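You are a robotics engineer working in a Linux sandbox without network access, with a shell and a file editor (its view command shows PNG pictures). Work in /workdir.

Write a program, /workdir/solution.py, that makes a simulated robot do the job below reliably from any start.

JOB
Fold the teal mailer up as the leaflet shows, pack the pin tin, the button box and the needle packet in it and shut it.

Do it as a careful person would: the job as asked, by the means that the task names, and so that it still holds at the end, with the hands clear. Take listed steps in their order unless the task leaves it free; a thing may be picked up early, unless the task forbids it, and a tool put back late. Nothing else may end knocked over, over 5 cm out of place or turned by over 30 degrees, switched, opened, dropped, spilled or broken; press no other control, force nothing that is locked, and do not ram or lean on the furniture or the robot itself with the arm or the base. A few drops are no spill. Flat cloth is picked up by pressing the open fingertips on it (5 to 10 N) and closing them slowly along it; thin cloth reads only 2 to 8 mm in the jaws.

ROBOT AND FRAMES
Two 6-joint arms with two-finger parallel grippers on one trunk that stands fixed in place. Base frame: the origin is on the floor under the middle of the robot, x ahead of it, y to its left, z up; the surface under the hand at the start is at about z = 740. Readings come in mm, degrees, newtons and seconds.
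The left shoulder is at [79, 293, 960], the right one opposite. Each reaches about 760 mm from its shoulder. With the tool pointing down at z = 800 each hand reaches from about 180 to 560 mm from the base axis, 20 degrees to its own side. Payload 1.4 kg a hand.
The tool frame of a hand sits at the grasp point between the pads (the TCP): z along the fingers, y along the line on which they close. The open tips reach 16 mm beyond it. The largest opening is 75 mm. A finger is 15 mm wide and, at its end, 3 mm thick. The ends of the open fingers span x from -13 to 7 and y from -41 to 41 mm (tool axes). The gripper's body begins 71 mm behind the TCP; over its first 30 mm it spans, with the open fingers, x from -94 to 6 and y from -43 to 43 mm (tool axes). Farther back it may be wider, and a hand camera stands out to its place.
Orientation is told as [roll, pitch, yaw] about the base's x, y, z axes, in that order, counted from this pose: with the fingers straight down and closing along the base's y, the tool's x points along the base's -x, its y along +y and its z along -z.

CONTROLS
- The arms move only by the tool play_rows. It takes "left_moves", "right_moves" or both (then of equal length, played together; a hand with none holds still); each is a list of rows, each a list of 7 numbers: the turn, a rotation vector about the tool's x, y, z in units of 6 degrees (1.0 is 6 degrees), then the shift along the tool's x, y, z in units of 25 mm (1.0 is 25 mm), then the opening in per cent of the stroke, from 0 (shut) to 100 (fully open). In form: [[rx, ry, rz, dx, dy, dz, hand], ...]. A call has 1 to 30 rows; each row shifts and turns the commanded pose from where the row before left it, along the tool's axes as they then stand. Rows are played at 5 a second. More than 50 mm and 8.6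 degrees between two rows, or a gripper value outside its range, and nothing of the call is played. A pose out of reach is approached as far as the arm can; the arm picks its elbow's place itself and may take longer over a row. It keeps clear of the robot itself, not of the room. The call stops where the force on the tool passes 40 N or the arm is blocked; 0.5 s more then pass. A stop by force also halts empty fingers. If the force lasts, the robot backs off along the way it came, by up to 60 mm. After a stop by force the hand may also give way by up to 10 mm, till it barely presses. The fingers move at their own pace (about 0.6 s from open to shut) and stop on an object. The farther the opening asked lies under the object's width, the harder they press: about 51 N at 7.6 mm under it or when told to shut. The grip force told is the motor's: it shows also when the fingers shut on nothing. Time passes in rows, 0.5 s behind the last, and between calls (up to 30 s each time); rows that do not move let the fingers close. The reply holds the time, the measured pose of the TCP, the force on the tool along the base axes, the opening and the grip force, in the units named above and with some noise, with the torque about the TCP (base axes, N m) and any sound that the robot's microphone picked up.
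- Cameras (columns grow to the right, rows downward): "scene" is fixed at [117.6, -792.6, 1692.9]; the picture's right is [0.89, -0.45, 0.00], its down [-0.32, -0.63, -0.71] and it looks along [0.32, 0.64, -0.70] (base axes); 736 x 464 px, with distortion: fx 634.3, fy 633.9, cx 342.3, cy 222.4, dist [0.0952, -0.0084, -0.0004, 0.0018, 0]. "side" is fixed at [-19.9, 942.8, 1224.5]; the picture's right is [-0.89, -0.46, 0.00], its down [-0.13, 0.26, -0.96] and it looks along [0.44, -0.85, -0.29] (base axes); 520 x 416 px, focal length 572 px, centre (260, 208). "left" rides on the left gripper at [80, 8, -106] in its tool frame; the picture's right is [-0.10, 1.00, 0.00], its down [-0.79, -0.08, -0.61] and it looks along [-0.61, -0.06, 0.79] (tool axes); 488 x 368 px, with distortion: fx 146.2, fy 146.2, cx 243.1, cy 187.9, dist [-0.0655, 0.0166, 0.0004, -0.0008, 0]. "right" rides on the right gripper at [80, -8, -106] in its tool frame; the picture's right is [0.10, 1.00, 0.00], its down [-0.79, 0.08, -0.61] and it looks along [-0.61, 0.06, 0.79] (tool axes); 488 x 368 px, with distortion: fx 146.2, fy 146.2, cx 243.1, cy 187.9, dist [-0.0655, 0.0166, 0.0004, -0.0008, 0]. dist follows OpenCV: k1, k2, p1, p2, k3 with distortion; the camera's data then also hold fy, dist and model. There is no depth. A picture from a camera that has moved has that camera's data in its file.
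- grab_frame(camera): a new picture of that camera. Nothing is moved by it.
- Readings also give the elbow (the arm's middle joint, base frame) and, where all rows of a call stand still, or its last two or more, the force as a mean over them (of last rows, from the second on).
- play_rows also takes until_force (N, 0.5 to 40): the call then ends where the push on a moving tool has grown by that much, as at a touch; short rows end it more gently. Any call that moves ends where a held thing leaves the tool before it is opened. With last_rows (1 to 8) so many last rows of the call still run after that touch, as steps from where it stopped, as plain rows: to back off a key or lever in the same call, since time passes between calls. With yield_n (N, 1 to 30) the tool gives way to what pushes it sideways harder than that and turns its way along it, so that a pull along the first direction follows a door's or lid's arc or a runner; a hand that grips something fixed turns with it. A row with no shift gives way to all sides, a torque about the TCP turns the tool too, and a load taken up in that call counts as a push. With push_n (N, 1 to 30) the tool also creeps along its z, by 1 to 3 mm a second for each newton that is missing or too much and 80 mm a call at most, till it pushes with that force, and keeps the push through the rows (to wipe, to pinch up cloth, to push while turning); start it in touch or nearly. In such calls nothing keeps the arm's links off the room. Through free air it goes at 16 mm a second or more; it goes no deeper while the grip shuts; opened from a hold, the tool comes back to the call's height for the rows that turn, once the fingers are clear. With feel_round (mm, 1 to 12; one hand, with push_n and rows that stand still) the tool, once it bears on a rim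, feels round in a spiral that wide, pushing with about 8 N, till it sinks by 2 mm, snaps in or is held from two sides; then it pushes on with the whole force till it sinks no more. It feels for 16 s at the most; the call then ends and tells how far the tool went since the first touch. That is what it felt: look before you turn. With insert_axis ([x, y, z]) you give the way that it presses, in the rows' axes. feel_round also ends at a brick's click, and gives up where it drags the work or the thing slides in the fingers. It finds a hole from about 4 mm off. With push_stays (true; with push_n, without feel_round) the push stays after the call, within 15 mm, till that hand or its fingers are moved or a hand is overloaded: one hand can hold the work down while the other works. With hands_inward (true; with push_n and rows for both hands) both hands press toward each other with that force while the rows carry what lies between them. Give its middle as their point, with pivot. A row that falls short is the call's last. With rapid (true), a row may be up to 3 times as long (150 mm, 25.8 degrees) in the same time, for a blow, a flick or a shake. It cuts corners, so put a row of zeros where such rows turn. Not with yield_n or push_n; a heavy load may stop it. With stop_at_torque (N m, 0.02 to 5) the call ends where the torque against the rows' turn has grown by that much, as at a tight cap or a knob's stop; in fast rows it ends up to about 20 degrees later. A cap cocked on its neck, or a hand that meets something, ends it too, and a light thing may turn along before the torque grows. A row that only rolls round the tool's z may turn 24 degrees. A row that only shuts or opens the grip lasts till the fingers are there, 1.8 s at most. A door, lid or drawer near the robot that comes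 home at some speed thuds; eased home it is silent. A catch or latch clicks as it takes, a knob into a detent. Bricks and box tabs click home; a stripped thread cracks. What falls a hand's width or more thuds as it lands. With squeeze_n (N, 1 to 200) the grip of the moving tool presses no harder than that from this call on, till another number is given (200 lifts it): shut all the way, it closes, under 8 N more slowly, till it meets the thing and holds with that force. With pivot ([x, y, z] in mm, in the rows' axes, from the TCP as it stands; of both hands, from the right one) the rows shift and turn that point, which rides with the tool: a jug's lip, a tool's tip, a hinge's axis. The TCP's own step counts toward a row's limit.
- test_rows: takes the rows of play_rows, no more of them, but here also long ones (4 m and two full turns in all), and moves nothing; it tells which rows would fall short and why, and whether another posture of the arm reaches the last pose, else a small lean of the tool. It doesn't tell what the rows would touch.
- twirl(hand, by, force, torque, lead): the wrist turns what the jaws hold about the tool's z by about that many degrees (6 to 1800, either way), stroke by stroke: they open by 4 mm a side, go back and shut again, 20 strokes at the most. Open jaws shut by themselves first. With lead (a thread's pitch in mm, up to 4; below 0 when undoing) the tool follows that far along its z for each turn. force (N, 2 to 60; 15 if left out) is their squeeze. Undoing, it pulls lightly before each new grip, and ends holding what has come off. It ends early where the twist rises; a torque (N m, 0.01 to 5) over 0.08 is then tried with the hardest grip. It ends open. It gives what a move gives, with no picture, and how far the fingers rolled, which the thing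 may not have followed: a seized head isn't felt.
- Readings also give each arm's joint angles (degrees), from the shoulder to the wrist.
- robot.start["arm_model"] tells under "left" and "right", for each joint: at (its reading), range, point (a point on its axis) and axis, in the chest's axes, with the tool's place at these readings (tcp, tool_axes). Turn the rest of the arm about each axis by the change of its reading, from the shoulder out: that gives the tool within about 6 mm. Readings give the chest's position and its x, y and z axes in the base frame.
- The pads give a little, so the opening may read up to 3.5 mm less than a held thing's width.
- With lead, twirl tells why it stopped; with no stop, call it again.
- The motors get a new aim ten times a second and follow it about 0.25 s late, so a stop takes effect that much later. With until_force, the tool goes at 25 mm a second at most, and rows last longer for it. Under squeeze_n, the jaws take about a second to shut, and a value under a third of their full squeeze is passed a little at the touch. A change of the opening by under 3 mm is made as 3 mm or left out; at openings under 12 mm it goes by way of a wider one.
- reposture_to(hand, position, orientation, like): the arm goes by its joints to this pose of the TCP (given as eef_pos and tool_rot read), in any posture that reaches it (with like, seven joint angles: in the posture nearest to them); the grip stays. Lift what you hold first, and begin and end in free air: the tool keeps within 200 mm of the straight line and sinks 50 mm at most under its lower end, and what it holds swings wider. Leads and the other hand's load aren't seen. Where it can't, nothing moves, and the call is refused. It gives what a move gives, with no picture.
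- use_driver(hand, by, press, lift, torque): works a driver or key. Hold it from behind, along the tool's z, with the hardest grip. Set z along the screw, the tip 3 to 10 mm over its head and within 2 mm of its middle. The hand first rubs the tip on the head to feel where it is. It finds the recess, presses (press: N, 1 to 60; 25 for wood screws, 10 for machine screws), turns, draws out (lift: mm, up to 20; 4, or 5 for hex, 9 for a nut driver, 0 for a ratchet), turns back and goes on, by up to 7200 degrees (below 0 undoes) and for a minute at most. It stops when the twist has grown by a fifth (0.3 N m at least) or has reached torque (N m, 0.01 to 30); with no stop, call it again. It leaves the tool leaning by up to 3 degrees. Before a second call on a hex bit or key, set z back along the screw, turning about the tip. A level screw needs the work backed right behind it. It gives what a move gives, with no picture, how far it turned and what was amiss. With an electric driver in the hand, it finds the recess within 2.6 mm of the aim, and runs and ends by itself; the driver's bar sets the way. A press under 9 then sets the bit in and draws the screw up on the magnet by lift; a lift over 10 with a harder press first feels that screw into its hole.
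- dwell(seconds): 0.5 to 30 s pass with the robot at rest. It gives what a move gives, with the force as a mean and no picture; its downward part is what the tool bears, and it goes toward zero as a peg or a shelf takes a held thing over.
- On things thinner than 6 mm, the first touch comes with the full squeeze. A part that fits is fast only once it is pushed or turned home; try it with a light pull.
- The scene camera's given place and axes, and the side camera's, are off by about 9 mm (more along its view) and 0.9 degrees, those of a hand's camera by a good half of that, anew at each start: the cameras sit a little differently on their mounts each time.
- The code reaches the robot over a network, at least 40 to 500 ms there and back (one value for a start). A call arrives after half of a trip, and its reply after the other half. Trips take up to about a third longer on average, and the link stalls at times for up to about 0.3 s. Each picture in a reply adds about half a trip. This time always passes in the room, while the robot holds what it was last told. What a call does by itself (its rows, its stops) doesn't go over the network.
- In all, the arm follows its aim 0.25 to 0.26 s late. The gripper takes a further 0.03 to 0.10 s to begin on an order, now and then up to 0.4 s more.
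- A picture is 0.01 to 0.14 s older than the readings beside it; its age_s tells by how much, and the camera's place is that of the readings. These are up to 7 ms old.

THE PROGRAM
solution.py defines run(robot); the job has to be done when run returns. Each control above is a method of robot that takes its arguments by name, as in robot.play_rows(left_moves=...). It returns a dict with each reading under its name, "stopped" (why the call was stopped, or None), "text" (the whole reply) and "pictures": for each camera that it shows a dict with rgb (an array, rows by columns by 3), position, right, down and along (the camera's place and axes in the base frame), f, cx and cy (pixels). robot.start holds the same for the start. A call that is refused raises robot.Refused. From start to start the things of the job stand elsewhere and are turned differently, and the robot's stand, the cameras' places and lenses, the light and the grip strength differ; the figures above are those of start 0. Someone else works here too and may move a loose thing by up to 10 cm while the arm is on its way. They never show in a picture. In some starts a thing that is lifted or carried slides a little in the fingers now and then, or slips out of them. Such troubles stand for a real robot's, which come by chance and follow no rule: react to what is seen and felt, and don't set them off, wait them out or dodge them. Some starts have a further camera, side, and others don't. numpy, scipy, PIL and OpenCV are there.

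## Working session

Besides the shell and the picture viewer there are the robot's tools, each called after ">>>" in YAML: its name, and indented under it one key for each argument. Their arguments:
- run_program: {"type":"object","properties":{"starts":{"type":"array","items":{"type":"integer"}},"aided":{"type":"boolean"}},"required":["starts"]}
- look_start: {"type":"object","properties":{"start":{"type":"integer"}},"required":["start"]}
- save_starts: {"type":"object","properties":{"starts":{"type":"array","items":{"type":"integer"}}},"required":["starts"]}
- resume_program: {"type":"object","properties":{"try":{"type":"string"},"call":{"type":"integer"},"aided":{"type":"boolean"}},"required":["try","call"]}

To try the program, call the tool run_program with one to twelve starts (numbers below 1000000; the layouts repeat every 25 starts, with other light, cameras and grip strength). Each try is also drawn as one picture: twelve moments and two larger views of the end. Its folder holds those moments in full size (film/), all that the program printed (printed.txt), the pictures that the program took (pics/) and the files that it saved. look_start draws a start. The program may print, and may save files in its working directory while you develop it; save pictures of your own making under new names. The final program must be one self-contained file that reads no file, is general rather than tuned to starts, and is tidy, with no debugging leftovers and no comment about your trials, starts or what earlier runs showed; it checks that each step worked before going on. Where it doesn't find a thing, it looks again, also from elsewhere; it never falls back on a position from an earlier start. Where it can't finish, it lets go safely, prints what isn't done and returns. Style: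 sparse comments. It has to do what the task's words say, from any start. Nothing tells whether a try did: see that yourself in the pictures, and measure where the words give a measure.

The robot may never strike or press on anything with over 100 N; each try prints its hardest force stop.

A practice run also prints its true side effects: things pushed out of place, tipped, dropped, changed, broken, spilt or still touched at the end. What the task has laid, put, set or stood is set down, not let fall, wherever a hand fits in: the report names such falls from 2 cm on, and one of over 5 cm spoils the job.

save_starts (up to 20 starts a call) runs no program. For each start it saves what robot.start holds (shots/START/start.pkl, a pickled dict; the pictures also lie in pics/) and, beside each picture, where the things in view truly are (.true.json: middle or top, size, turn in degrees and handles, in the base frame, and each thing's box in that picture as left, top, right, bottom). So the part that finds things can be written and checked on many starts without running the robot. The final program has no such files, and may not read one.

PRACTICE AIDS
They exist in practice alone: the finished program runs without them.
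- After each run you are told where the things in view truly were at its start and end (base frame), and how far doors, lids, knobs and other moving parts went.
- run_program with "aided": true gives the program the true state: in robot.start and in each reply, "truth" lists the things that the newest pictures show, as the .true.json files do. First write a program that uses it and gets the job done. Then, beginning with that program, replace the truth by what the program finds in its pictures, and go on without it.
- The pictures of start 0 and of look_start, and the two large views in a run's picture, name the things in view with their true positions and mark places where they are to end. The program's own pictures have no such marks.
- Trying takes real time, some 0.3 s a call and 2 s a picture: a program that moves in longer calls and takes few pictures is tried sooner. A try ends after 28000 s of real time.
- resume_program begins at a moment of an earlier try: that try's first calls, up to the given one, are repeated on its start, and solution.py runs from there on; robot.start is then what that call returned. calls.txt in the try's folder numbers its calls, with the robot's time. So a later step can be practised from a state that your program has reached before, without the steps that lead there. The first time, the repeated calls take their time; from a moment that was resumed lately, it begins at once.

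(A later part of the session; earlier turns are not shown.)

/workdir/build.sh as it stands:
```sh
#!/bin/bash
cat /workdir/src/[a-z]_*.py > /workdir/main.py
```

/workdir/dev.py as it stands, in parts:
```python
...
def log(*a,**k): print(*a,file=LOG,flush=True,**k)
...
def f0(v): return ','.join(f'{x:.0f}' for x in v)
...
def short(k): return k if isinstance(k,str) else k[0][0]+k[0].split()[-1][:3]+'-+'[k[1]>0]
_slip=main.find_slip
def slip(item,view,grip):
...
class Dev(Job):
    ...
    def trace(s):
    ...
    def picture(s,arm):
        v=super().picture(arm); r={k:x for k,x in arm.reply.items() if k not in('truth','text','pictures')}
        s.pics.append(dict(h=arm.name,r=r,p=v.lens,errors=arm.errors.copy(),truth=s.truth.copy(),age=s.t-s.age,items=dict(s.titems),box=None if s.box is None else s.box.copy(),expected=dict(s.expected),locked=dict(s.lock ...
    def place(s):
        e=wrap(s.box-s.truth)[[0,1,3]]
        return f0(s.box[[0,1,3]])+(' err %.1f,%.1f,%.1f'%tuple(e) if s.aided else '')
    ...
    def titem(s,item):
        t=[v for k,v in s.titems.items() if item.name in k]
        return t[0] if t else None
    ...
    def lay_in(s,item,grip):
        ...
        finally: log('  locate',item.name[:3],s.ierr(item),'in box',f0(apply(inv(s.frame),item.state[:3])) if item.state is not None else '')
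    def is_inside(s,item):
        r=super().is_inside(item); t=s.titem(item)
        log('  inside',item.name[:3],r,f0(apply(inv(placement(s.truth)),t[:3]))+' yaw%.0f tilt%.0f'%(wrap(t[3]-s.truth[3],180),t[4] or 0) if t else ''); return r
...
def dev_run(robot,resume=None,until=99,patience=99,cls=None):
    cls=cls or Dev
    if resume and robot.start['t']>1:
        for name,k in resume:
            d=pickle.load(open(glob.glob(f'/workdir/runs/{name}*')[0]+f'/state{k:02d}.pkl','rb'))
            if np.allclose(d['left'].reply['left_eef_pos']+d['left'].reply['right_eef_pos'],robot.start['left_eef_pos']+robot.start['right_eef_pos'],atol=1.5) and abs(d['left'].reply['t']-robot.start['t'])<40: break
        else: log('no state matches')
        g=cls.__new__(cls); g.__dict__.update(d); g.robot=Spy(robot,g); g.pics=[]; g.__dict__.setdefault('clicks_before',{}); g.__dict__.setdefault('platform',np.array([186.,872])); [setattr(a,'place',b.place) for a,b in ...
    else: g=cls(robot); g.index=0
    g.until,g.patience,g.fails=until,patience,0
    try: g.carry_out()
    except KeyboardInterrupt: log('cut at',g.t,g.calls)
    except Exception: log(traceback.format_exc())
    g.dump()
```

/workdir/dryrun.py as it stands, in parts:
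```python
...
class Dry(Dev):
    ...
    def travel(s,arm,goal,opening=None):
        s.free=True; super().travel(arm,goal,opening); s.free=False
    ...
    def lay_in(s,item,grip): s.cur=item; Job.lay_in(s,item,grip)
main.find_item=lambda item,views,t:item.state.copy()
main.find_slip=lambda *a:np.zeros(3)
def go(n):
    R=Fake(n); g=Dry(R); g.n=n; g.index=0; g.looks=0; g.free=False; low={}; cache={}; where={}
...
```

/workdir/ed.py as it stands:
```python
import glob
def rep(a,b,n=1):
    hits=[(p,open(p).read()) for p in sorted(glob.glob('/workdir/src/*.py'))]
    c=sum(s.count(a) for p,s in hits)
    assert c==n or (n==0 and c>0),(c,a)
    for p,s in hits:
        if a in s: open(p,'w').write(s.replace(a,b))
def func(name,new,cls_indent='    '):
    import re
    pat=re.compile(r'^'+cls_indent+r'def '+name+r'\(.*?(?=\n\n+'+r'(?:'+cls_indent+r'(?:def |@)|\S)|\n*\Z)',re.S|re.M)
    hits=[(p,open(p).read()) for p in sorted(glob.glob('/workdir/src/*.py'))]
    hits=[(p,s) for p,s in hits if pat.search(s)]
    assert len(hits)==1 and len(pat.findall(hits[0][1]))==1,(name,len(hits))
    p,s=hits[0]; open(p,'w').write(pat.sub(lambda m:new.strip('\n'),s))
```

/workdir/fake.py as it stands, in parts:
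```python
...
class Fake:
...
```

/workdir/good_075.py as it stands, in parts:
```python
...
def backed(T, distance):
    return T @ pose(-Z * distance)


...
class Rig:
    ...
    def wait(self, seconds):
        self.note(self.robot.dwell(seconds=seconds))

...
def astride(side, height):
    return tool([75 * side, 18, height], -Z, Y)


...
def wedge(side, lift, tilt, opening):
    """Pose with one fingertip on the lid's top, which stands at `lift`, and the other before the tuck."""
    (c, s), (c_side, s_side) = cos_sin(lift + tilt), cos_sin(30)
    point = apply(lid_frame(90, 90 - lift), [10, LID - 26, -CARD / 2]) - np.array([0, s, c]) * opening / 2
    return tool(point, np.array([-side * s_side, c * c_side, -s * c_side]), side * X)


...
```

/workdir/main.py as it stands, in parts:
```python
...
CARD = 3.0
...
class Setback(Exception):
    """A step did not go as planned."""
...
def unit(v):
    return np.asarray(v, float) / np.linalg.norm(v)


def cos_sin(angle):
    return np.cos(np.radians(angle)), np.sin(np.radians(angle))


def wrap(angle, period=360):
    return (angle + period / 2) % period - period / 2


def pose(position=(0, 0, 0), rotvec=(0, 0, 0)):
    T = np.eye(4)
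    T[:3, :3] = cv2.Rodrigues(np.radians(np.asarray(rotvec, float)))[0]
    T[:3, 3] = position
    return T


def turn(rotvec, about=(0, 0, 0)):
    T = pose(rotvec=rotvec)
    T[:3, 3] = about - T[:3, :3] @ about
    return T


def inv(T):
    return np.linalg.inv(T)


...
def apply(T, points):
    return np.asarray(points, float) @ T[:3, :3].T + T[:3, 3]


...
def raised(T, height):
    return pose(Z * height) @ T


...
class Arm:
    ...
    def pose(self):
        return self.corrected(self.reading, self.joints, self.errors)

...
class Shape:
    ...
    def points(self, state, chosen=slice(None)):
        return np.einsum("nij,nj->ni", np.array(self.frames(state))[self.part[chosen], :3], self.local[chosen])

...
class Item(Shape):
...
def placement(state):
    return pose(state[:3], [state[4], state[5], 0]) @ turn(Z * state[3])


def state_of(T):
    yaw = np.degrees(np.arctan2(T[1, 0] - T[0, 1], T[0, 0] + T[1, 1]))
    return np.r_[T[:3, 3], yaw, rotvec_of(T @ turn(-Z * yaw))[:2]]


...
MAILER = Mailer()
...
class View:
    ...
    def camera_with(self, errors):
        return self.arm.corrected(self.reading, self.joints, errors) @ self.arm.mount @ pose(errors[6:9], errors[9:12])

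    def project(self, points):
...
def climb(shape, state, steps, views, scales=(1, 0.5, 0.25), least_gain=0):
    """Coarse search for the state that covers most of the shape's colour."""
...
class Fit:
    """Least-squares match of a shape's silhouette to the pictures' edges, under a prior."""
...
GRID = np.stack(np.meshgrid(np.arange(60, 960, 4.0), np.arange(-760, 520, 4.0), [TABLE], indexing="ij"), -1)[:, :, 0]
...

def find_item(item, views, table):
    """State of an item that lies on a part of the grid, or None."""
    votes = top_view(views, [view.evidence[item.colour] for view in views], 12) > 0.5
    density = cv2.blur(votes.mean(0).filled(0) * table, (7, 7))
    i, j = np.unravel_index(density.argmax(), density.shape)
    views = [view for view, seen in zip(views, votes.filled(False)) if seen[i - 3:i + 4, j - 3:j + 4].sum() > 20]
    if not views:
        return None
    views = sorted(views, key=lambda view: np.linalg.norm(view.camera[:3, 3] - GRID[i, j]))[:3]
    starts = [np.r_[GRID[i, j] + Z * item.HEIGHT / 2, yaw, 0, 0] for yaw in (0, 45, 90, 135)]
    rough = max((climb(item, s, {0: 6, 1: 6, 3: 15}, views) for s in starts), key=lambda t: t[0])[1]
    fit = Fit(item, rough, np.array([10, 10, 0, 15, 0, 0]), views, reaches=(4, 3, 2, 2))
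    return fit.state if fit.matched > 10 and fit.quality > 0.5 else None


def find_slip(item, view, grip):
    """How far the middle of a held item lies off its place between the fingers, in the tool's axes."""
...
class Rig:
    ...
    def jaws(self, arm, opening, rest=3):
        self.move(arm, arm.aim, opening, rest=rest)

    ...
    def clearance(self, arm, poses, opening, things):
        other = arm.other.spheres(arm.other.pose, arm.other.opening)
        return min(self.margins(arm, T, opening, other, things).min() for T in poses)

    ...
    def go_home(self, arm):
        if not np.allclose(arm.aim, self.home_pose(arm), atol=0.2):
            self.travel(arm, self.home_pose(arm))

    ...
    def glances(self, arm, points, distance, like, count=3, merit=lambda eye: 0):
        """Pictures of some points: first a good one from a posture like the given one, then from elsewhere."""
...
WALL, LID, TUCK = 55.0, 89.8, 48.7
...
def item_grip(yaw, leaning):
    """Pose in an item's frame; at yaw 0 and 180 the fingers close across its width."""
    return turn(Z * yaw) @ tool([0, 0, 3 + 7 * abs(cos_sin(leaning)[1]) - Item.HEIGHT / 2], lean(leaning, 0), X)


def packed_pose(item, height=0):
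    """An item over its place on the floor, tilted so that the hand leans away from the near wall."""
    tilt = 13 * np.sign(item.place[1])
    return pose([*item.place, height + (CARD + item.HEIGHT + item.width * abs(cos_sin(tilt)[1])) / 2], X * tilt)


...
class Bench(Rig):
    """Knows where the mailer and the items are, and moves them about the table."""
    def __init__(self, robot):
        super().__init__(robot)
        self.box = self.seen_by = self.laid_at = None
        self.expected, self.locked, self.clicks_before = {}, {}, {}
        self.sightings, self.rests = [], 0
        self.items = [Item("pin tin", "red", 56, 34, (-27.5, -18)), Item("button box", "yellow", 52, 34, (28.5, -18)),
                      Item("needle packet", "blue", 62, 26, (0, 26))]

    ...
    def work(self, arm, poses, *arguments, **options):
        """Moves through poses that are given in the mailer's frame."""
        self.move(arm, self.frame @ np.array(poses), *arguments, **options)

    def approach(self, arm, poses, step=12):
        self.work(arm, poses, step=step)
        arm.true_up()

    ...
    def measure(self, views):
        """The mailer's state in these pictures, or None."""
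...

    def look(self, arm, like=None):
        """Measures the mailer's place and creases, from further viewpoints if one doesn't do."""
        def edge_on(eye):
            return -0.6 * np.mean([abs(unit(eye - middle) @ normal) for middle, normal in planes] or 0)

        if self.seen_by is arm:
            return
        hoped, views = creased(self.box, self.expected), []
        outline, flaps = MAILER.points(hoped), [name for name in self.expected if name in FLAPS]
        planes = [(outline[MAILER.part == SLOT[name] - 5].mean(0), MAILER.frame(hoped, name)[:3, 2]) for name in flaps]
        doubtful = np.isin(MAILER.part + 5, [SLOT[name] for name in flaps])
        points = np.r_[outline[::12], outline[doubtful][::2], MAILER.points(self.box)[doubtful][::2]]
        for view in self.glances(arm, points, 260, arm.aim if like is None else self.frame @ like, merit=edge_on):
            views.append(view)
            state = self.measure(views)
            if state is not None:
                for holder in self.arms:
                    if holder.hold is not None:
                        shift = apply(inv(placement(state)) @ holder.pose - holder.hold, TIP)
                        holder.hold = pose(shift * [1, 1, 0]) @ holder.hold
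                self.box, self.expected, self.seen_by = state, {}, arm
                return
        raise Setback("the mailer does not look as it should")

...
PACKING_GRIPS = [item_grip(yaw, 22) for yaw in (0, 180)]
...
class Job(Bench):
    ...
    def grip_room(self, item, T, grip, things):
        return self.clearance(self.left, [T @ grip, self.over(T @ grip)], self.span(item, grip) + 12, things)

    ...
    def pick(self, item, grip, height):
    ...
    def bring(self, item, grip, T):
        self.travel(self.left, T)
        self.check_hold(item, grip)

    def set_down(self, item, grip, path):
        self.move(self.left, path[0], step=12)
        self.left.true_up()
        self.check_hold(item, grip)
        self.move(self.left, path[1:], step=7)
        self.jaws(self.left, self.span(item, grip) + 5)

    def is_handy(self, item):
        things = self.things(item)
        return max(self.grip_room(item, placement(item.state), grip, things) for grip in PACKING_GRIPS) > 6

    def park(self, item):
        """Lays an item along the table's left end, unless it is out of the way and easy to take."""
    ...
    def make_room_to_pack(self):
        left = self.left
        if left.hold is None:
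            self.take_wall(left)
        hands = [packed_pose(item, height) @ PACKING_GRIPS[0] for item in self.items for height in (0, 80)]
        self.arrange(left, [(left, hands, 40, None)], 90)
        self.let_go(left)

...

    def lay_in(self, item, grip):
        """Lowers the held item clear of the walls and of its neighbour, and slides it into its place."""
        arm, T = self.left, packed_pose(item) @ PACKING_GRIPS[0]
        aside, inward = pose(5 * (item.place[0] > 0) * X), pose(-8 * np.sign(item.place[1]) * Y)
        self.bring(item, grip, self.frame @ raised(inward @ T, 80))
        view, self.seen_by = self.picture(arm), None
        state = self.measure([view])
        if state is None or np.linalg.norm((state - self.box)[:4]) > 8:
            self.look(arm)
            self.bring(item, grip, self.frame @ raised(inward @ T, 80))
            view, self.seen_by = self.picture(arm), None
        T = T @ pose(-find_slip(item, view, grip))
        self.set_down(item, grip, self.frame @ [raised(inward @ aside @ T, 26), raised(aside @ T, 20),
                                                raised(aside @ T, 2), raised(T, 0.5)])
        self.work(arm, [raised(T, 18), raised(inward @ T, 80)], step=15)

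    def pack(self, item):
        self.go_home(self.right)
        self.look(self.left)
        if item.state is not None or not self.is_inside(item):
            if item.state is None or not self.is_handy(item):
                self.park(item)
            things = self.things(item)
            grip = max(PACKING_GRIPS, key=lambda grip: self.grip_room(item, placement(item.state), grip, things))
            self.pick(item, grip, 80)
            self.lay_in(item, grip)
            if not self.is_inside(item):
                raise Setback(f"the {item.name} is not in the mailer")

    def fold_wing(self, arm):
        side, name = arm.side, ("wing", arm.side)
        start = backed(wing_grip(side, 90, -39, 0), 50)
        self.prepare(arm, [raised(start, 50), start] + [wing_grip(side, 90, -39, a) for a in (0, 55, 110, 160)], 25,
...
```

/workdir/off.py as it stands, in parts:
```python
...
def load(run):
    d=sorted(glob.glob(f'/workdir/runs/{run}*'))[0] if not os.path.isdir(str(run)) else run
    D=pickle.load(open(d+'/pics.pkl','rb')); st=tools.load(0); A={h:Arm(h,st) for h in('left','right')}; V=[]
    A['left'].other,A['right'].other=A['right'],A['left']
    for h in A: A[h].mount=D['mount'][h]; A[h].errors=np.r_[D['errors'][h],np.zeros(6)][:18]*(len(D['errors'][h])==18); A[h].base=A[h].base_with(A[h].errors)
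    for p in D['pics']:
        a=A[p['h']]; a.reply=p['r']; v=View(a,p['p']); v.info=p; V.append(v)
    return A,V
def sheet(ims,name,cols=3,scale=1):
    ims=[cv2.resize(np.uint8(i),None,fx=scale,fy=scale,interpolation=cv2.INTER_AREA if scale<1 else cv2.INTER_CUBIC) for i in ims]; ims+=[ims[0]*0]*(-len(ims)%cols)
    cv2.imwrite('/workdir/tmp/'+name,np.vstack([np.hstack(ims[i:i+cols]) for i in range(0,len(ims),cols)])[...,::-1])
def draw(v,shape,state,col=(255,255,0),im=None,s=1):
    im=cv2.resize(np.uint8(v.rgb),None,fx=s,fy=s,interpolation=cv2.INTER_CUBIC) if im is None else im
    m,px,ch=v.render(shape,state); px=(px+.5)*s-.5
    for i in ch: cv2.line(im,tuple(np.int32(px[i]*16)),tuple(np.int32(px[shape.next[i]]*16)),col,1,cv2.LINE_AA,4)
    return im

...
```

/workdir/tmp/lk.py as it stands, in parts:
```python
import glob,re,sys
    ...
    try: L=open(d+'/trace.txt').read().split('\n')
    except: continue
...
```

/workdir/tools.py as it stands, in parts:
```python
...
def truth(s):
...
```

View /workdir/runs/075_start43/film.png

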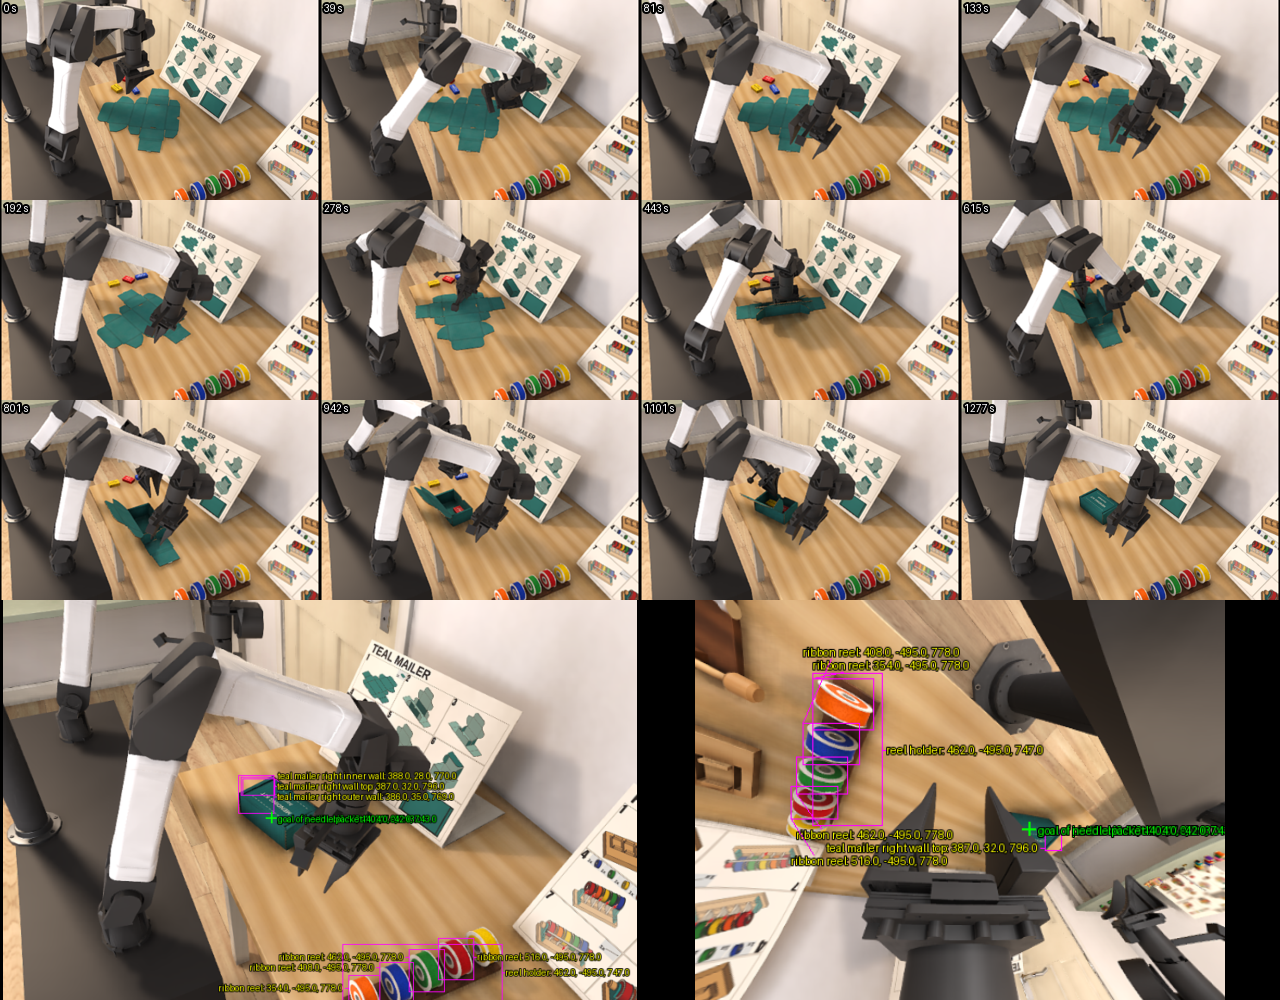

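```bash
cd /workdir; cat off.py | head -30; cat > tmp/t30.py <<'E'
import sys; sys.path.insert(0,'/workdir')
from off import *
from fake import Fake
import main
g=Bench(Fake(0)); ims=[]
for run in sys.argv[1:]:
    A,V=load(run); tr={int(l.split()[0]):l.split()[1] for l in open(glob.glob('/workdir/runs/'+run+'*')[0]+'/trace.txt')}
    n=0
    for i,v in enumerate(V):
        prev=[tr.get(v.info['call']-k,'') for k in (1,2,3)]
        hover=i>30 and 20<v.info['r']['left_gripper_width']<35 and v.info['h']=='left' and v.info['r']['left_finger_force']>10
        inside=any('lay_in' in p for p in prev[1:]) and not hover and 'lay_in' not in prev[0]
        if not(hover or inside): continue
        v.camera=v.camera_with(v.info['errors']); g.box,g.expected,g.locked=v.info['box'],{},v.info['locked']
        fits=[]; F=main.Fit
        class S(F):
            def __init__(s,*a,**k): F.__init__(s,*a,**k); fits.append(s)
        main.Fit=S; st=g.measure([v]); main.Fit=F
        out=f"{run} {i} {'hover' if hover else 'inside'} eye {f0(apply(inv(g.frame),v.camera[:3,3]))} m{fits[-1].matched} q{fits[-1].quality:.2f} d{np.round((fits[-1].state-g.box)[[0,1,3]],1)}"
        if inside:
            it=g.items[n]; n=min(n+1,2); B=placement(fits[-1].state)
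            s0=state_of(B@pose([*it.place,9.5])); s=climb(it,s0,{0:5,1:5},[v])[1]
            f=Fit(it,s,np.array([10,10,0,8,0,0]),[v],reaches=(4,3,2,2))
            t=[x for k,x in v.info['items'].items() if it.name in k][0]
            out+=f" | {it.name[:3]} m{f.matched} q{f.quality:.2f} at {np.round(apply(inv(B),f.state[:3])[:2],1)} raw {np.round(apply(inv(g.frame),f.state[:3])[:2],1)} true {np.round(apply(inv(placement(v.info['truth'])),t[:3])[:2],1)}"
        print(out)
        if run==sys.argv[1]: ims.append(cv2.resize(draw(v,MAILER,fits[-1].state,s=2),(600,452),interpolation=cv2.INTER_AREA))
sheet(ims[:6],'see.png',cols=3)
E
python3 tmp/t30.py 075_start43 075_start40 075_start41 075_start42 2>&1 | tail -60
```

```text
import sys,os,glob,pickle; sys.path.insert(0,'/workdir'); os.chdir('/workdir/tmp')
from dev import *
import tools
def load(run):
    d=sorted(glob.glob(f'/workdir/runs/{run}*'))[0] if not os.path.isdir(str(run)) else run
    D=pickle.load(open(d+'/pics.pkl','rb')); st=tools.load(0); A={h:Arm(h,st) for h in('left','right')}; V=[]
    A['left'].other,A['right'].other=A['right'],A['left']
    for h in A: A[h].mount=D['mount'][h]; A[h].errors=np.r_[D['errors'][h],np.zeros(6)][:18]*(len(D['errors'][h])==18); A[h].base=A[h].base_with(A[h].errors)
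    for p in D['pics']:
        a=A[p['h']]; a.reply=p['r']; v=View(a,p['p']); v.info=p; V.append(v)
    return A,V
def sheet(ims,name,cols=3,scale=1):
    ims=[cv2.resize(np.uint8(i),None,fx=scale,fy=scale,interpolation=cv2.INTER_AREA if scale<1 else cv2.INTER_CUBIC) for i in ims]; ims+=[ims[0]*0]*(-len(ims)%cols)
    cv2.imwrite('/workdir/tmp/'+name,np.vstack([np.hstack(ims[i:i+cols]) for i in range(0,len(ims),cols)])[...,::-1])
def draw(v,shape,state,col=(255,255,0),im=None,s=1):
    im=cv2.resize(np.uint8(v.rgb),None,fx=s,fy=s,interpolation=cv2.INTER_CUBIC) if im is None else im
    m,px,ch=v.render(shape,state); px=(px+.5)*s-.5
    for i in ch: cv2.line(im,tuple(np.int32(px[i]*16)),tuple(np.int32(px[shape.next[i]]*16)),col,1,cv2.LINE_AA,4)
    return im

def survey(run):
    A,V=load(run); g=Job.__new__(Job); g.arms=g.left,g.right=[A['left'],A['right']]; g.box=None; g.sightings=[]; g.rests=0; g.settle=lambda:None
    for v in V: v.camera=v.camera_with(v.arm.errors); g.sight_blank(v)
    for a in g.arms: a.tip_in_camera=find_fingertips(a,[v for v in V if v.arm is a])
    g.box=calibrate(g.arms,g.sightings)
    for v in V: v.camera=v.camera_with(v.arm.errors)
    return g,V
def saved(n):
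    box,V=pickle.load(open(f'/workdir/tmp/sv_start{n}.pkl','rb')); out=[]
    for v in V:
075_start43 43 hover eye 90,-2,165 m41 q0.53 d[-1.5  4.5  1.2]
075_start43 44 hover eye 24,20,314 m146 q0.87 d[-2.7 -0.2  0.3]
075_start43 45 hover eye 97,-2,168 m61 q0.72 d[ 1.  -0.9 -0. ]
075_start43 46 inside eye -7,-51,249 m153 q0.73 d[-5.1  0.5 -0.2] | pin m50 q1.00 at [-21.3 -21.7] raw [-20.3 -16.7] true [-22.6 -17. ]
075_start43 49 hover eye 145,-1,166 m77 q0.89 d[-2.3 -0.9 -1. ]
075_start43 50 inside eye 36,-48,242 m100 q0.82 d[-3.3 -3.8 -1.2] | but m26 q0.81 at [ 33.7 -22.3] raw [ 29.9 -19.1] true [ 34.9 -19.4]
075_start43 56 hover eye 119,-8,164 m95 q0.73 d[-1.6 -1.6 -0.3]
075_start43 57 inside eye -10,26,253 m70 q0.69 d[ 1.5 -0.3  0.3] | nee m21 q0.60 at [ 3.5 26. ] raw [ 2.9 24.5] true [ 2.1 24.9]
075_start40 44 hover eye 96,-6,175 m70 q0.55 d[ 1.4 -3.1 -0.2]
075_start40 45 hover eye 32,43,316 m106 q0.79 d[ 0.4 -1.5  0.1]
075_start40 46 hover eye 99,-3,177 m79 q0.81 d[ 0.5 -2.3 -0.5]
075_start40 47 inside eye 60,-35,266 m121 q0.74 d[-1.5 -0.5 -0.3] | pin m52 q0.96 at [-24.6 -15.8] raw [-25.2 -14.2] true [-22. -16.]
075_start40 50 hover eye 147,-5,177 m77 q0.78 d[-1.8 -1.8 -0.7]
075_start40 51 inside eye 48,10,227 m76 q0.67 d[ 3.7  2.4 -0.7] | but m41 q1.00 at [ 28.  -19.1] raw [ 30.1 -23.2] true [ 29.3 -19.5]
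075_start40 55 hover eye 123,-13,169 m95 q0.69 d[-1.4 -0.3  0.1]
075_start40 56 hover eye 130,-51,267 m126 q0.92 d[-2.7  0.6 -0.7]
075_start40 57 hover eye 123,-12,170 m97 q0.70 d[ 0.4 -1.5  0.7]
075_start40 58 inside eye -21,31,230 m70 q0.76 d[ 0.7 -0.2  2.9] | nee m10 q0.26 at [ 3.8 22.7] raw [ 2.5 22.2] true [ 1.4 23. ]
075_start41 41 hover eye 101,-5,176 m86 q0.69 d[ 0.2 -3.1 -1. ]
075_start41 42 hover eye 109,3,299 m191 q0.93 d[-0.4 -3.9 -0.8]
075_start41 43 hover eye 104,-6,178 m84 q0.66 d[1.1 1.9 0.2]
075_start41 44 inside eye 21,-1,264 m93 q0.82 d[0.3 2.9 0.4] | pin m45 q1.00 at [-23.5 -15.6] raw [-20.5 -16.3] true [-22.1 -15.5]
075_start41 47 hover eye 158,-3,176 m81 q0.66 d[ 3.2 -0.8  0.4]
075_start41 48 hover eye 89,48,300 m178 q0.95 d[ 2.  -1.2 -0.1]
075_start41 49 hover eye 159,-4,179 m79 q0.61 d[1.8 1.5 0.4]
075_start41 50 inside eye 31,61,249 m106 q0.88 d[4.3 5.5 0.1] | but m25 q0.71 at [ 27.6 -18.5] raw [ 32.7 -23.2] true [ 29.  -20.5]
075_start41 53 hover eye 129,-14,169 m91 q0.55 d[ 0.2 -1.1  0.1]
075_start41 54 hover eye 168,-35,242 m162 q0.74 d[ 0.2 -1.1  0. ]
075_start41 55 hover eye 130,-13,170 m98 q0.61 d[-1.4 -1.  -0.3]
075_start41 56 inside eye -5,33,262 m90 q0.73 d[0.1 0.6 0.3] | nee m25 q1.00 at [ 3.9 25.4] raw [ 4.4 25.2] true [ 1.7 23.9]
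075_start42 42 hover eye 94,-4,169 m52 q0.68 d[-2.1 -0.2 -0.5]
075_start42 43 hover eye 81,45,290 m172 q0.94 d[-1.1 -1.4 -0.3]
075_start42 44 hover eye 95,-3,171 m52 q0.54 d[0.9 2.7 0.3]
075_start42 45 inside eye -15,30,265 m92 q0.75 d[3.5 5.1 0.7] | pin m43 q1.00 at [-27.9 -17.5] raw [-22.7 -21.5] true [-25.3 -18.6]
075_start42 48 hover eye 147,-1,169 m71 q0.68 d[-3.5 -0.6  0.1]
075_start42 49 hover eye 151,-24,225 m138 q0.77 d[-3.  -0.5  0.1]
075_start42 50 hover eye 147,-1,170 m83 q0.73 d[-0.9  0.3 -0. ]
075_start42 51 inside eye -2,37,261 m107 q0.82 d[ 1.9 -1.4 -0.8] | but m37 q0.90 at [ 30.3 -20.7] raw [ 28.6 -23. ] true [ 29.6 -20.5]
075_start42 54 hover eye 118,-10,166 m100 q0.60 d[-0.4 -1.2 -0.1]
075_start42 55 hover eye 24,-14,281 m135 q0.81 d[-1.4 -0.  -0.1]
075_start42 56 hover eye 121,-9,167 m98 q0.60 d[2.5 0.  0.3]
075_start42 57 inside eye 58,-36,261 m145 q0.81 d[-3.3 -0.7  0.5] | nee m26 q0.50 at [ 1.  24.2] raw [ 0.2 27.5] true [ 2.4 24. ]
```

```bash
cd /workdir; cat > tmp/e5.py <<'E'
import sys,re; sys.path.insert(0,'/workdir')
from ed import *
func('find_slip','@@@','')
rep('@@@\n\n\n','')
rep('''(-27.5, -18)), Item("button box", "yellow", 52, 34, (28.5, -18)),''','''(-30.5, -18)), Item("button box", "yellow", 52, 34, (26.5, -18)),''')
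rep('''62, 26, (0, 26))]''','''62, 26, (-1, 26))]''')
func('packed_pose','''def packing_pose(item, x, y, yaw=0):
    """The hand with an item on the mailer's floor, tilted so that it leans away from the near wall."""
    tilt = 13 * np.sign(y)
    height = (CARD + item.HEIGHT + item.width * abs(cos_sin(tilt)[1])) / 2
    return pose([x, y, height], Z * yaw) @ turn(X * tilt) @ item_grip(0, 22)''','')
rep('''[packed_pose(item, height) @ PACKING_GRIPS[0] for item''','''[raised(packing_pose(item, *item.place), height) for item''')
rep('''    def look(self, arm, like=None):''','''    def register(self, view):
        """The mailer's frame as a close-up shows it, or None if it is not about where it was."""
        fit = Fit(MAILER, self.box, np.pad([8, 8, 0, 3], (0, len(self.box) - 4)), [view], reaches=(6, 4, 3, 2, 2))
        return placement(fit.state) if fit.quality > 0.4 and np.linalg.norm(fit.state - self.box) < 10 else None

    def look(self, arm, like=None):''')
func('is_inside','''    def look_inside(self, item):
        """Whether the item's colour shows in the mailer, and its state there if that can be told."""
        def steep(eye):
            return 2 * unit(eye - self.box[:3] + self.frame[:3, 1] * 50)[2]

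        rim = apply(self.frame, [[66 * x, 42 * y, WALL] for x, y in ((1, 1), (-1, 1), (-1, -1), (1, -1))])
        floor = (abs(apply(inv(self.frame), GRID)[..., :2]) < [70, 45]).all(-1)
        for view in self.glances(self.left, rim, 190, self.left.aim, 2, steep):
            mask = cv2.fillPoly(np.zeros(view.rgb.shape[:2], np.uint8), [view.project(rim).astype(np.int32)], 1)
            if (view.evidence[item.colour][mask > 0] > 0).sum() > 80:
                frame, state = self.register(view), find_item(item, [view], floor, CARD)
                return True, None if frame is None or state is None else state_of(inv(frame) @ placement(state))
        return False, None''')
rep('''def find_item(item, views, table):
    """State of an item that lies on a part of the grid, or None."""''','''def find_item(item, views, table, height=0):
    """State of an item that lies at this height on a part of the grid, or None."""''')
rep("for view in views], 12) > 0.5\n    density","for view in views], height + 12) > 0.5\n    density")
rep("GRID[i, j] + Z * item.HEIGHT / 2, yaw","GRID[i, j] + Z * (height + item.HEIGHT / 2), yaw")
func('lay_in','''    def lay_in(self, item, grip):
        """Lowers the held item clear of the walls and of its neighbour, and slides it into its place."""
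        arm, T = self.left, packing_pose(item, *item.place)
        aside, inward = pose(5 * (item.place[0] > 0) * X), pose(-8 * np.sign(item.place[1]) * Y)
        self.bring(item, grip, self.frame @ raised(inward @ T, 80))
        self.seen_by = None
        if self.register(self.picture(arm)) is None:
            self.look(arm)
            self.bring(item, grip, self.frame @ raised(inward @ T, 80))
        self.set_down(item, grip, self.frame @ [raised(inward @ aside @ T, 26), raised(aside @ T, 20),
                                                raised(aside @ T, 3), raised(T, 1)])
        self.work(arm, [raised(T, 18), raised(inward @ T, 80)], step=15)

    def straighten(self, item, state):
        """Takes an item up again that lies in the way of the wings, the tuck or the other items."""
        arm, corners = self.left, item.points(state)
        if abs(corners[:, 0]).max() < 60 and corners[:, 1].min() > -42 and np.linalg.norm(state[:2] - item.place) < 14:
            return
        T = packing_pose(item, *state[:2], wrap(state[3], 180))
        above = raised(pose(-8 * np.sign(state[1]) * Y) @ T, 80)
        if self.clearance(arm, self.frame @ [T, raised(T, 22), above], item.width + 8, self.things()) > 0:
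            self.travel(arm, self.frame @ above, item.width + 8)
            self.approach(arm, raised(T, 22))
            self.work(arm, T, step=7)
            self.jaws(arm, item.width - 5, rest=4)
            self.work(arm, [raised(T, 22), above], step=12)
            self.lay_in(item, PACKING_GRIPS[0])''')
func('pack','''    def pack(self, item):
        self.go_home(self.right)
        self.look(self.left)
        inside, state = self.look_inside(item) if item.state is None else (False, None)
        if not inside:
            if item.state is None or not self.is_handy(item):
                self.park(item)
            things = self.things(item)
            grip = max(PACKING_GRIPS, key=lambda grip: self.grip_room(item, placement(item.state), grip, things))
            self.pick(item, grip, 80)
            self.lay_in(item, grip)
            inside, state = self.look_inside(item)
        if not inside:
            raise Setback(f"the {item.name} is not in the mailer")
        if state is not None:
            self.straighten(item, state)''')
E
python3 tmp/e5.py; python3 - <<'E'
import re
s=open('/workdir/dev.py').read()
s=re.sub(r"_slip=main.find_slip.*?main.find_slip=slip\n","",s,flags=re.S)
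s=re.sub(r"    def lay_in\(s,item,grip\):.*?finally: del s.measure\n","""    def register(s,view):
        r=super().register(view)
        if r is None: log('  register none')
        return r
""",s,flags=re.S)
s=re.sub(r"    def is_inside\(s,item\):.*?return r\n","""    def look_inside(s,item):
        r=super().look_inside(item); t=s.titem(item)
        log('  inside',item.name[:3],r[0],'?' if r[1] is None else f0(r[1][:2]),'/',f0(apply(inv(placement(s.truth)),t[:3]))+' y%.0f t%.0f'%(wrap(t[3]-s.truth[3],180),t[4] or 0) if t else ''); return r
""",s,flags=re.S)
s=s.replace("[setattr(a,'place',b.place) for a,b in zip(g.items,Bench.fresh_items())] if hasattr(Bench,'fresh_items') else 0","[setattr(a,'place',b) for a,b in zip(g.items,((-30.5,-18),(26.5,-18),(-1,26)))]")
open('/workdir/dev.py','w').write(s)
s=open('/workdir/dryrun.py').read()
s=re.sub(r"    def is_inside.*\n","    def look_inside(s,item):\n        st=np.r_[np.add(item.place,(9,0)),9.5,0,0,0]; print('    room',np.round([s.clearance(s.left,[s.frame@packing_pose(item,*st[:2],y)],item.width+8,s.things()) for y in(0,10,25)])); return True,st\n    def register(s,v): return s.frame\n",s)
s=s.replace("main.find_slip=lambda *a:np.zeros(3)\n","").replace("lambda item,views,t:","lambda item,views,t,h=0:")
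open('/workdir/dryrun.py','w').write(s)
E
./build.sh; python3 dryrun.py 0 | grep -E -A1 "room|pack|Error|total" | cut -c1-200
```

```text
put the needle packet aside    21s cpu  1 looks0 l:things=4
    blank at 440,-161,-28
--
place the mailer for packing    9s cpu  1 looks0 
    room [5. 3. 2.]
pack the pin tin               32s cpu  1 looks1 
    room [4. 3. 2.]
pack the button box            47s cpu  1 looks1 
    room [1. 1. 1.]
pack the needle packet         26s cpu  1 looks1 
    carry left 394,-20,92 -> 397,-20,120
--
total 1017.6000000000547
```

```bash
cd /workdir; cat > exp.py <<'E'
from dev import *
class E1(Dev):
    def pinch_side(s,arm):
        if s.__dict__.get('once'): return super().pinch_side(arm)
        s.once=True; s.work(arm,astride(arm.side,80))
    def lay_in(s,item,grip):
        p=item.place
        if item.name[0]=='b' and not s.__dict__.get('twice'): s.twice=True; item.place=(p[0]+8,p[1])
        try: super().lay_in(item,grip)
        finally: item.place=p
    def straighten(s,item,state):
        c=s.calls; super().straighten(item,state)
        if s.calls>c: s.look_inside(item)
    def work(s,arm,poses,*a,**k):
        if s.index==21 and not s.__dict__.get('thrice') and a and list(a[0])==[42,55]:
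            s.thrice=True
            super().work(arm,[wedge(1,21,45,42),wedge(1,21,58,55),wedge(1,40,45,72),backed(wedge(1,60,40,72),50)],[42,55,72,72],step=8)
            s.wait(3); s.look(arm); raise Setback('test')
        super().work(arm,poses,*a,**k)
E
cat > solution.py <<'E'
import sys; sys.path.insert(0,'/workdir')
from exp import *
def run(robot): dev_run(robot,[('075_start43',12)],patience=5,cls=E1 if robot.start['t']>1 else None)
E
./build.sh; python3 -c "import solution"; grep "^\[12" runs/075_start43/log.txt
```

```text
[12] roll and lock the right side wall t=778 call=302 F22
```

>>> resume_program:
  try: "075_start43"
  call: 302
  aided: true

```text
start 43: the program ran to its end; ended at 1463 s after 279 calls; force stops 0; side effects: none; picture: runs/076_start43/film.png
truly, at the start (base frame, mm): teal mailer middle [454.0, -100.0, 741.0], turned 57.0 degrees; pin tin middle [445.0, 192.0, 748.0], turned -56.0 degrees; teal mailer inside top [451.0, -98.0, 743.0], turned 57.0 degrees; button box middle [368.0, 147.0, 748.0], turned -75.0 degrees; needle packet middle [442.0, 105.0, 748.0], turned -87.0 degrees; teal mailer left back ear middle [342.0, -141.0, 741.0], turned to 0.0 degrees (shut 90.0, open 0.0); teal mailer left lid wing middle [284.0, -94.0, 741.0], turned to 0.0 degrees (shut 90.0, open 0.0); teal mailer back wall middle [392.0, -60.0, 741.0], turned to -0.0 degrees (shut 90.0, open 0.0); teal mailer lid middle [331.0, -21.0, 741.0], turned to -0.0 degrees (shut 90.0, open 0.0); teal mailer left outer wall middle [397.0, -189.0, 741.0], turned to -0.0 degrees (shut 90.0, open 0.0); teal mailer left wall top middle [380.0, -215.0, 741.0], turned to -0.0 degrees (shut 90.0, open 0.0); teal mailer tuck flap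 middle [273.0, 16.0, 741.0], turned to -0.0 degrees (shut 90.0, open 0.0); teal mailer left inner wall middle [364.0, -241.0, 741.0], turned to -0.0 degrees (shut 90.0, open 0.0); teal mailer right lid wing middle [378.0, 52.0, 741.0], turned to 0.0 degrees (shut 90.0, open 0.0); teal mailer right back ear middle [444.0, 19.0, 741.0], turned to 0.0 degrees (shut 90.0, open 0.0); teal mailer left front ear middle [464.0, -219.0, 741.0], turned to -0.0 degrees (shut 90.0, open 0.0)
truly, at the end (base frame, mm): teal mailer middle [408.0, -37.0, 741.0], turned 94.0 degrees; pin tin middle [429.0, -62.0, 751.0], turned -85.0 degrees; teal mailer inside top [404.0, -37.0, 743.0], turned 94.0 degrees; button box middle [427.0, -2.0, 751.0], turned -86.0 degrees; needle packet middle [383.0, -37.0, 751.0], turned -84.0 degrees; teal mailer tuck flap middle [427.0, -35.0, 867.0], turned to 81.7 degrees (shut 90.0, open 0.0); teal mailer lid middle [383.0, -39.0, 836.0], turned to 27.1 degrees (shut 90.0, open 0.0); teal mailer right lid wing middle [396.0, 28.0, 827.0], turned to 93.8 degrees (shut 90.0, open 0.0); teal mailer right wall top middle [402.0, 38.0, 796.0], turned to 92.3 degrees (shut 90.0, open 0.0); teal mailer left lid wing middle [406.0, -103.0, 827.0], turned to 93.3 degrees (shut 90.0, open 0.0); teal mailer right inner wall middle [402.0, 34.0, 770.0], turned to 86.9 degrees (shut 90.0, open 0.0); teal mailer right outer wall middle [402.0, 41.0, 769.0], turned to 89.5 degrees (shut 90.0, open 0.0); teal mailer right back ear middle [376.0, 36.0, 767.0], turned to 89.4 degrees (shut 90.0, open 0.0); teal mailer back wall middle [362.0, -40.0, 769.0], turned to 91.1 degrees (shut 90.0, open 0.0); teal mailer right front ear middle [428.0, 40.0, 767.0],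 turned to 89.4 degrees (shut 90.0, open 0.0); teal mailer front wall middle [454.0, -33.0, 769.0], turned to 90.0 degrees (shut 90.0, open 0.0)
truly, parts that move: teal mailer left back ear turns from 90 (shut) to 0 (open) degrees: 0 at the start, -54.5 to 153.1 on the way, 89.4 at the end; teal mailer left lid wing turns from 90 (shut) to 0 (open) degrees: 0 at the start, -0.9 to 157.3 on the way, 93.3 at the end; teal mailer back wall turns from 90 (shut) to 0 (open) degrees: -0 at the start, -0.1 to 153.5 on the way, 91.1 at the end; teal mailer lid turns from 90 (shut) to 0 (open) degrees: -0 at the start, -90.7 to 68.2 on the way, 27.1 at the end; teal mailer left outer wall turns from 90 (shut) to 0 (open) degrees: -0 at the start, -0.1 to 90.5 on the way, 89.5 at the end; teal mailer left wall top turns from 90 (shut) to 0 (open) degrees: -0 at the start, -0.2 to 99.2 on the way, 94.8 at the end; teal mailer tuck flap turns from 90 (shut) to 0 (open) degrees: -0 at the start, -18.4 to 137.5 on the way, 81.7 at the end; teal mailer left inner wall turns from 90 (shut) to 0 (open) degrees: -0 at the start, -0 to 111.7 on the way, 84.3 at the end
```

```bash
cd /workdir; ./lg 076 12 21 | sed 's/ wtop[-+] [0-9/]*//g; s/ iwal[-+] [0-9/]*//g' | cut -c1-700; python3 tmp/lk.py 076
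```

```text
== 076_start43
[12] roll and lock the right side wall t=778 call=302 F22| look l #0 389,-154,92 err -1.6,-4.0,0.5 mv 2 lid -46/-43| carry l 383,-43,96| look r #1 383,-38,97 err -0.6,0.2,-0.2 mv 5| look r #2 379,-36,96 err -1.6,-0.0,0.2 mv 4 owal- 48
!! Could not roll and lock the right side wall: the side wall springs open.| look l #3 380,-36,97 err -0.7,-0.7,0.7 mv 1| look r #4 381,-34,97 err -0.2,1.7,0.3 mv 1| left 349| look r #5 382,-37,97 err 2.0,0.0,0.5 mv 3 owal- 38
!! Could not roll and lock the right side wall: the side wall springs open.| look l #6 380,-34,102 err -0.2,-3.1,0.7 mv 4| look r #7 382,-29,102 err 0.0,1.5,0.3 mv 5| look r #8 381,-31,102 err 0.4,-0.2,0.3 mv 2 owal- 32
!! Could not roll and lock the right side wall: the side wall springs open.| look l #9 378,-31,102 err -3.3,-2.3,0.3 mv 4| look r #10+ 378,-27,103 err -1.2,2.7,1.2 mv 4 owal- 39| left 404| 406 heard: click| look r #12 379,-30,103 err -0.2,-0.4,0.5 mv 3 owal- 90/90
[13] place the mailer for packing t=1063 call=418 F29
[14] pack the pin tin t=1072 call=422 F2| look l #13 376,-32,103 err -0.3,-2.2,-0.2 mv 4| pick pin 446,189,-56 err 2.1,-2.4,-0 z748 tilt0 w 33.2| inside pin True -26,-18 / -28,-17,10 y0 t0
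[15] pack the button box t=1107 call=439 F6| look l #17 376,-31,103 err -0.1,-1.5,-0.0 mv 1| pick but 370,192,180 err 1.9,1.0,0 z748 tilt0 w 32.8| inside but True 32,-20 / 32,-20,10 y0 t0
[16] pack the needle packet t=1142 call=455 F5| look l #21 376,-31,103 err 0.4,-0.8,-0.1 mv 1| pick nee 517,192,180 err 51.4,66.8,-1 z748 tilt0 w 20.9
!! Could not pack the needle packet: the fingers do not hold the needle packet.| look l #23 376,-32,103 err 0.3,-2.3,-0.2 mv 2| pick nee 469,126,181 err 2.8,0.1,0 z748 tilt0 w 24.6| inside nee True 2,27 / 2,25,10 y1 t0
[17] fold the right wing t=1199 call=485 F4| look l #28 377,-30,104 err 1.9,0.4,0.8 mv 3| carry l 386,-31,120| look r #29 384,-30,121 err -0.1,-0.1,0.5 mv 2| look r #30 385,-31,119 err 0.8,0.1,-0.7 mv 1 lid -42 wwin- 95
[18] fold the left wing t=1267 call=508 F13| carry l 389,-30,90| look r #31 389,-25,90 err 0.1,1.8,-0.1 mv 5 tuck -1/-7| carry r 394,-25,60| look l #32 394,-27,60 err 1.5,-0.3,1.3 mv 2| look l #33 395,-28,60 err 1.5,-1.5,1.1 mv 1 lid -42 wwin+ 96
[19] fold the tuck t=1344 call=538 F13| carry r 404,-29,105| STOP 543 ['left hand out of reach, approached as far as the arm can: row 24 (row 24: the arm would meet the other arm; short by 15.0 mm and 4.0 degrees)'] qL 62,19,95,37,103,-76 qR 21,49,87,36,41,-78| look l #34 404,-29,105 err 3.7,0.2,-0.3 mv 0
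!! Could not fold the tuck: out of reach.| look r #34 399,-38,102 err -0.7,0.5,-0.9 mv 11| look l #35 401,-40,103 err 1.1,-2.1,1.0 mv 2| look l #36 401,-40,103 err 2.1,-2.0,0.9 mv 0 lid -41 tuck 81
[20] shut the lid t=1424 call=567 F17| look l #37 408,-39,95 err -0.1,-2.3,0.9 mv 7 lid 30/27 tuck 81/82
!! Could not shut the lid: test.|cut at 1462.6 581|
076_start43 - bNone z19w8.8g23F-0:69/111 z20w13.9g0F-1:70/106 z20w8.5g41F-0:69/111 z21w8.5g42F-3:69/111 z15w8.5g42F28:69/111 z19w8.5g32F0:68/112 z19w13.6g0F-0:71/106
```

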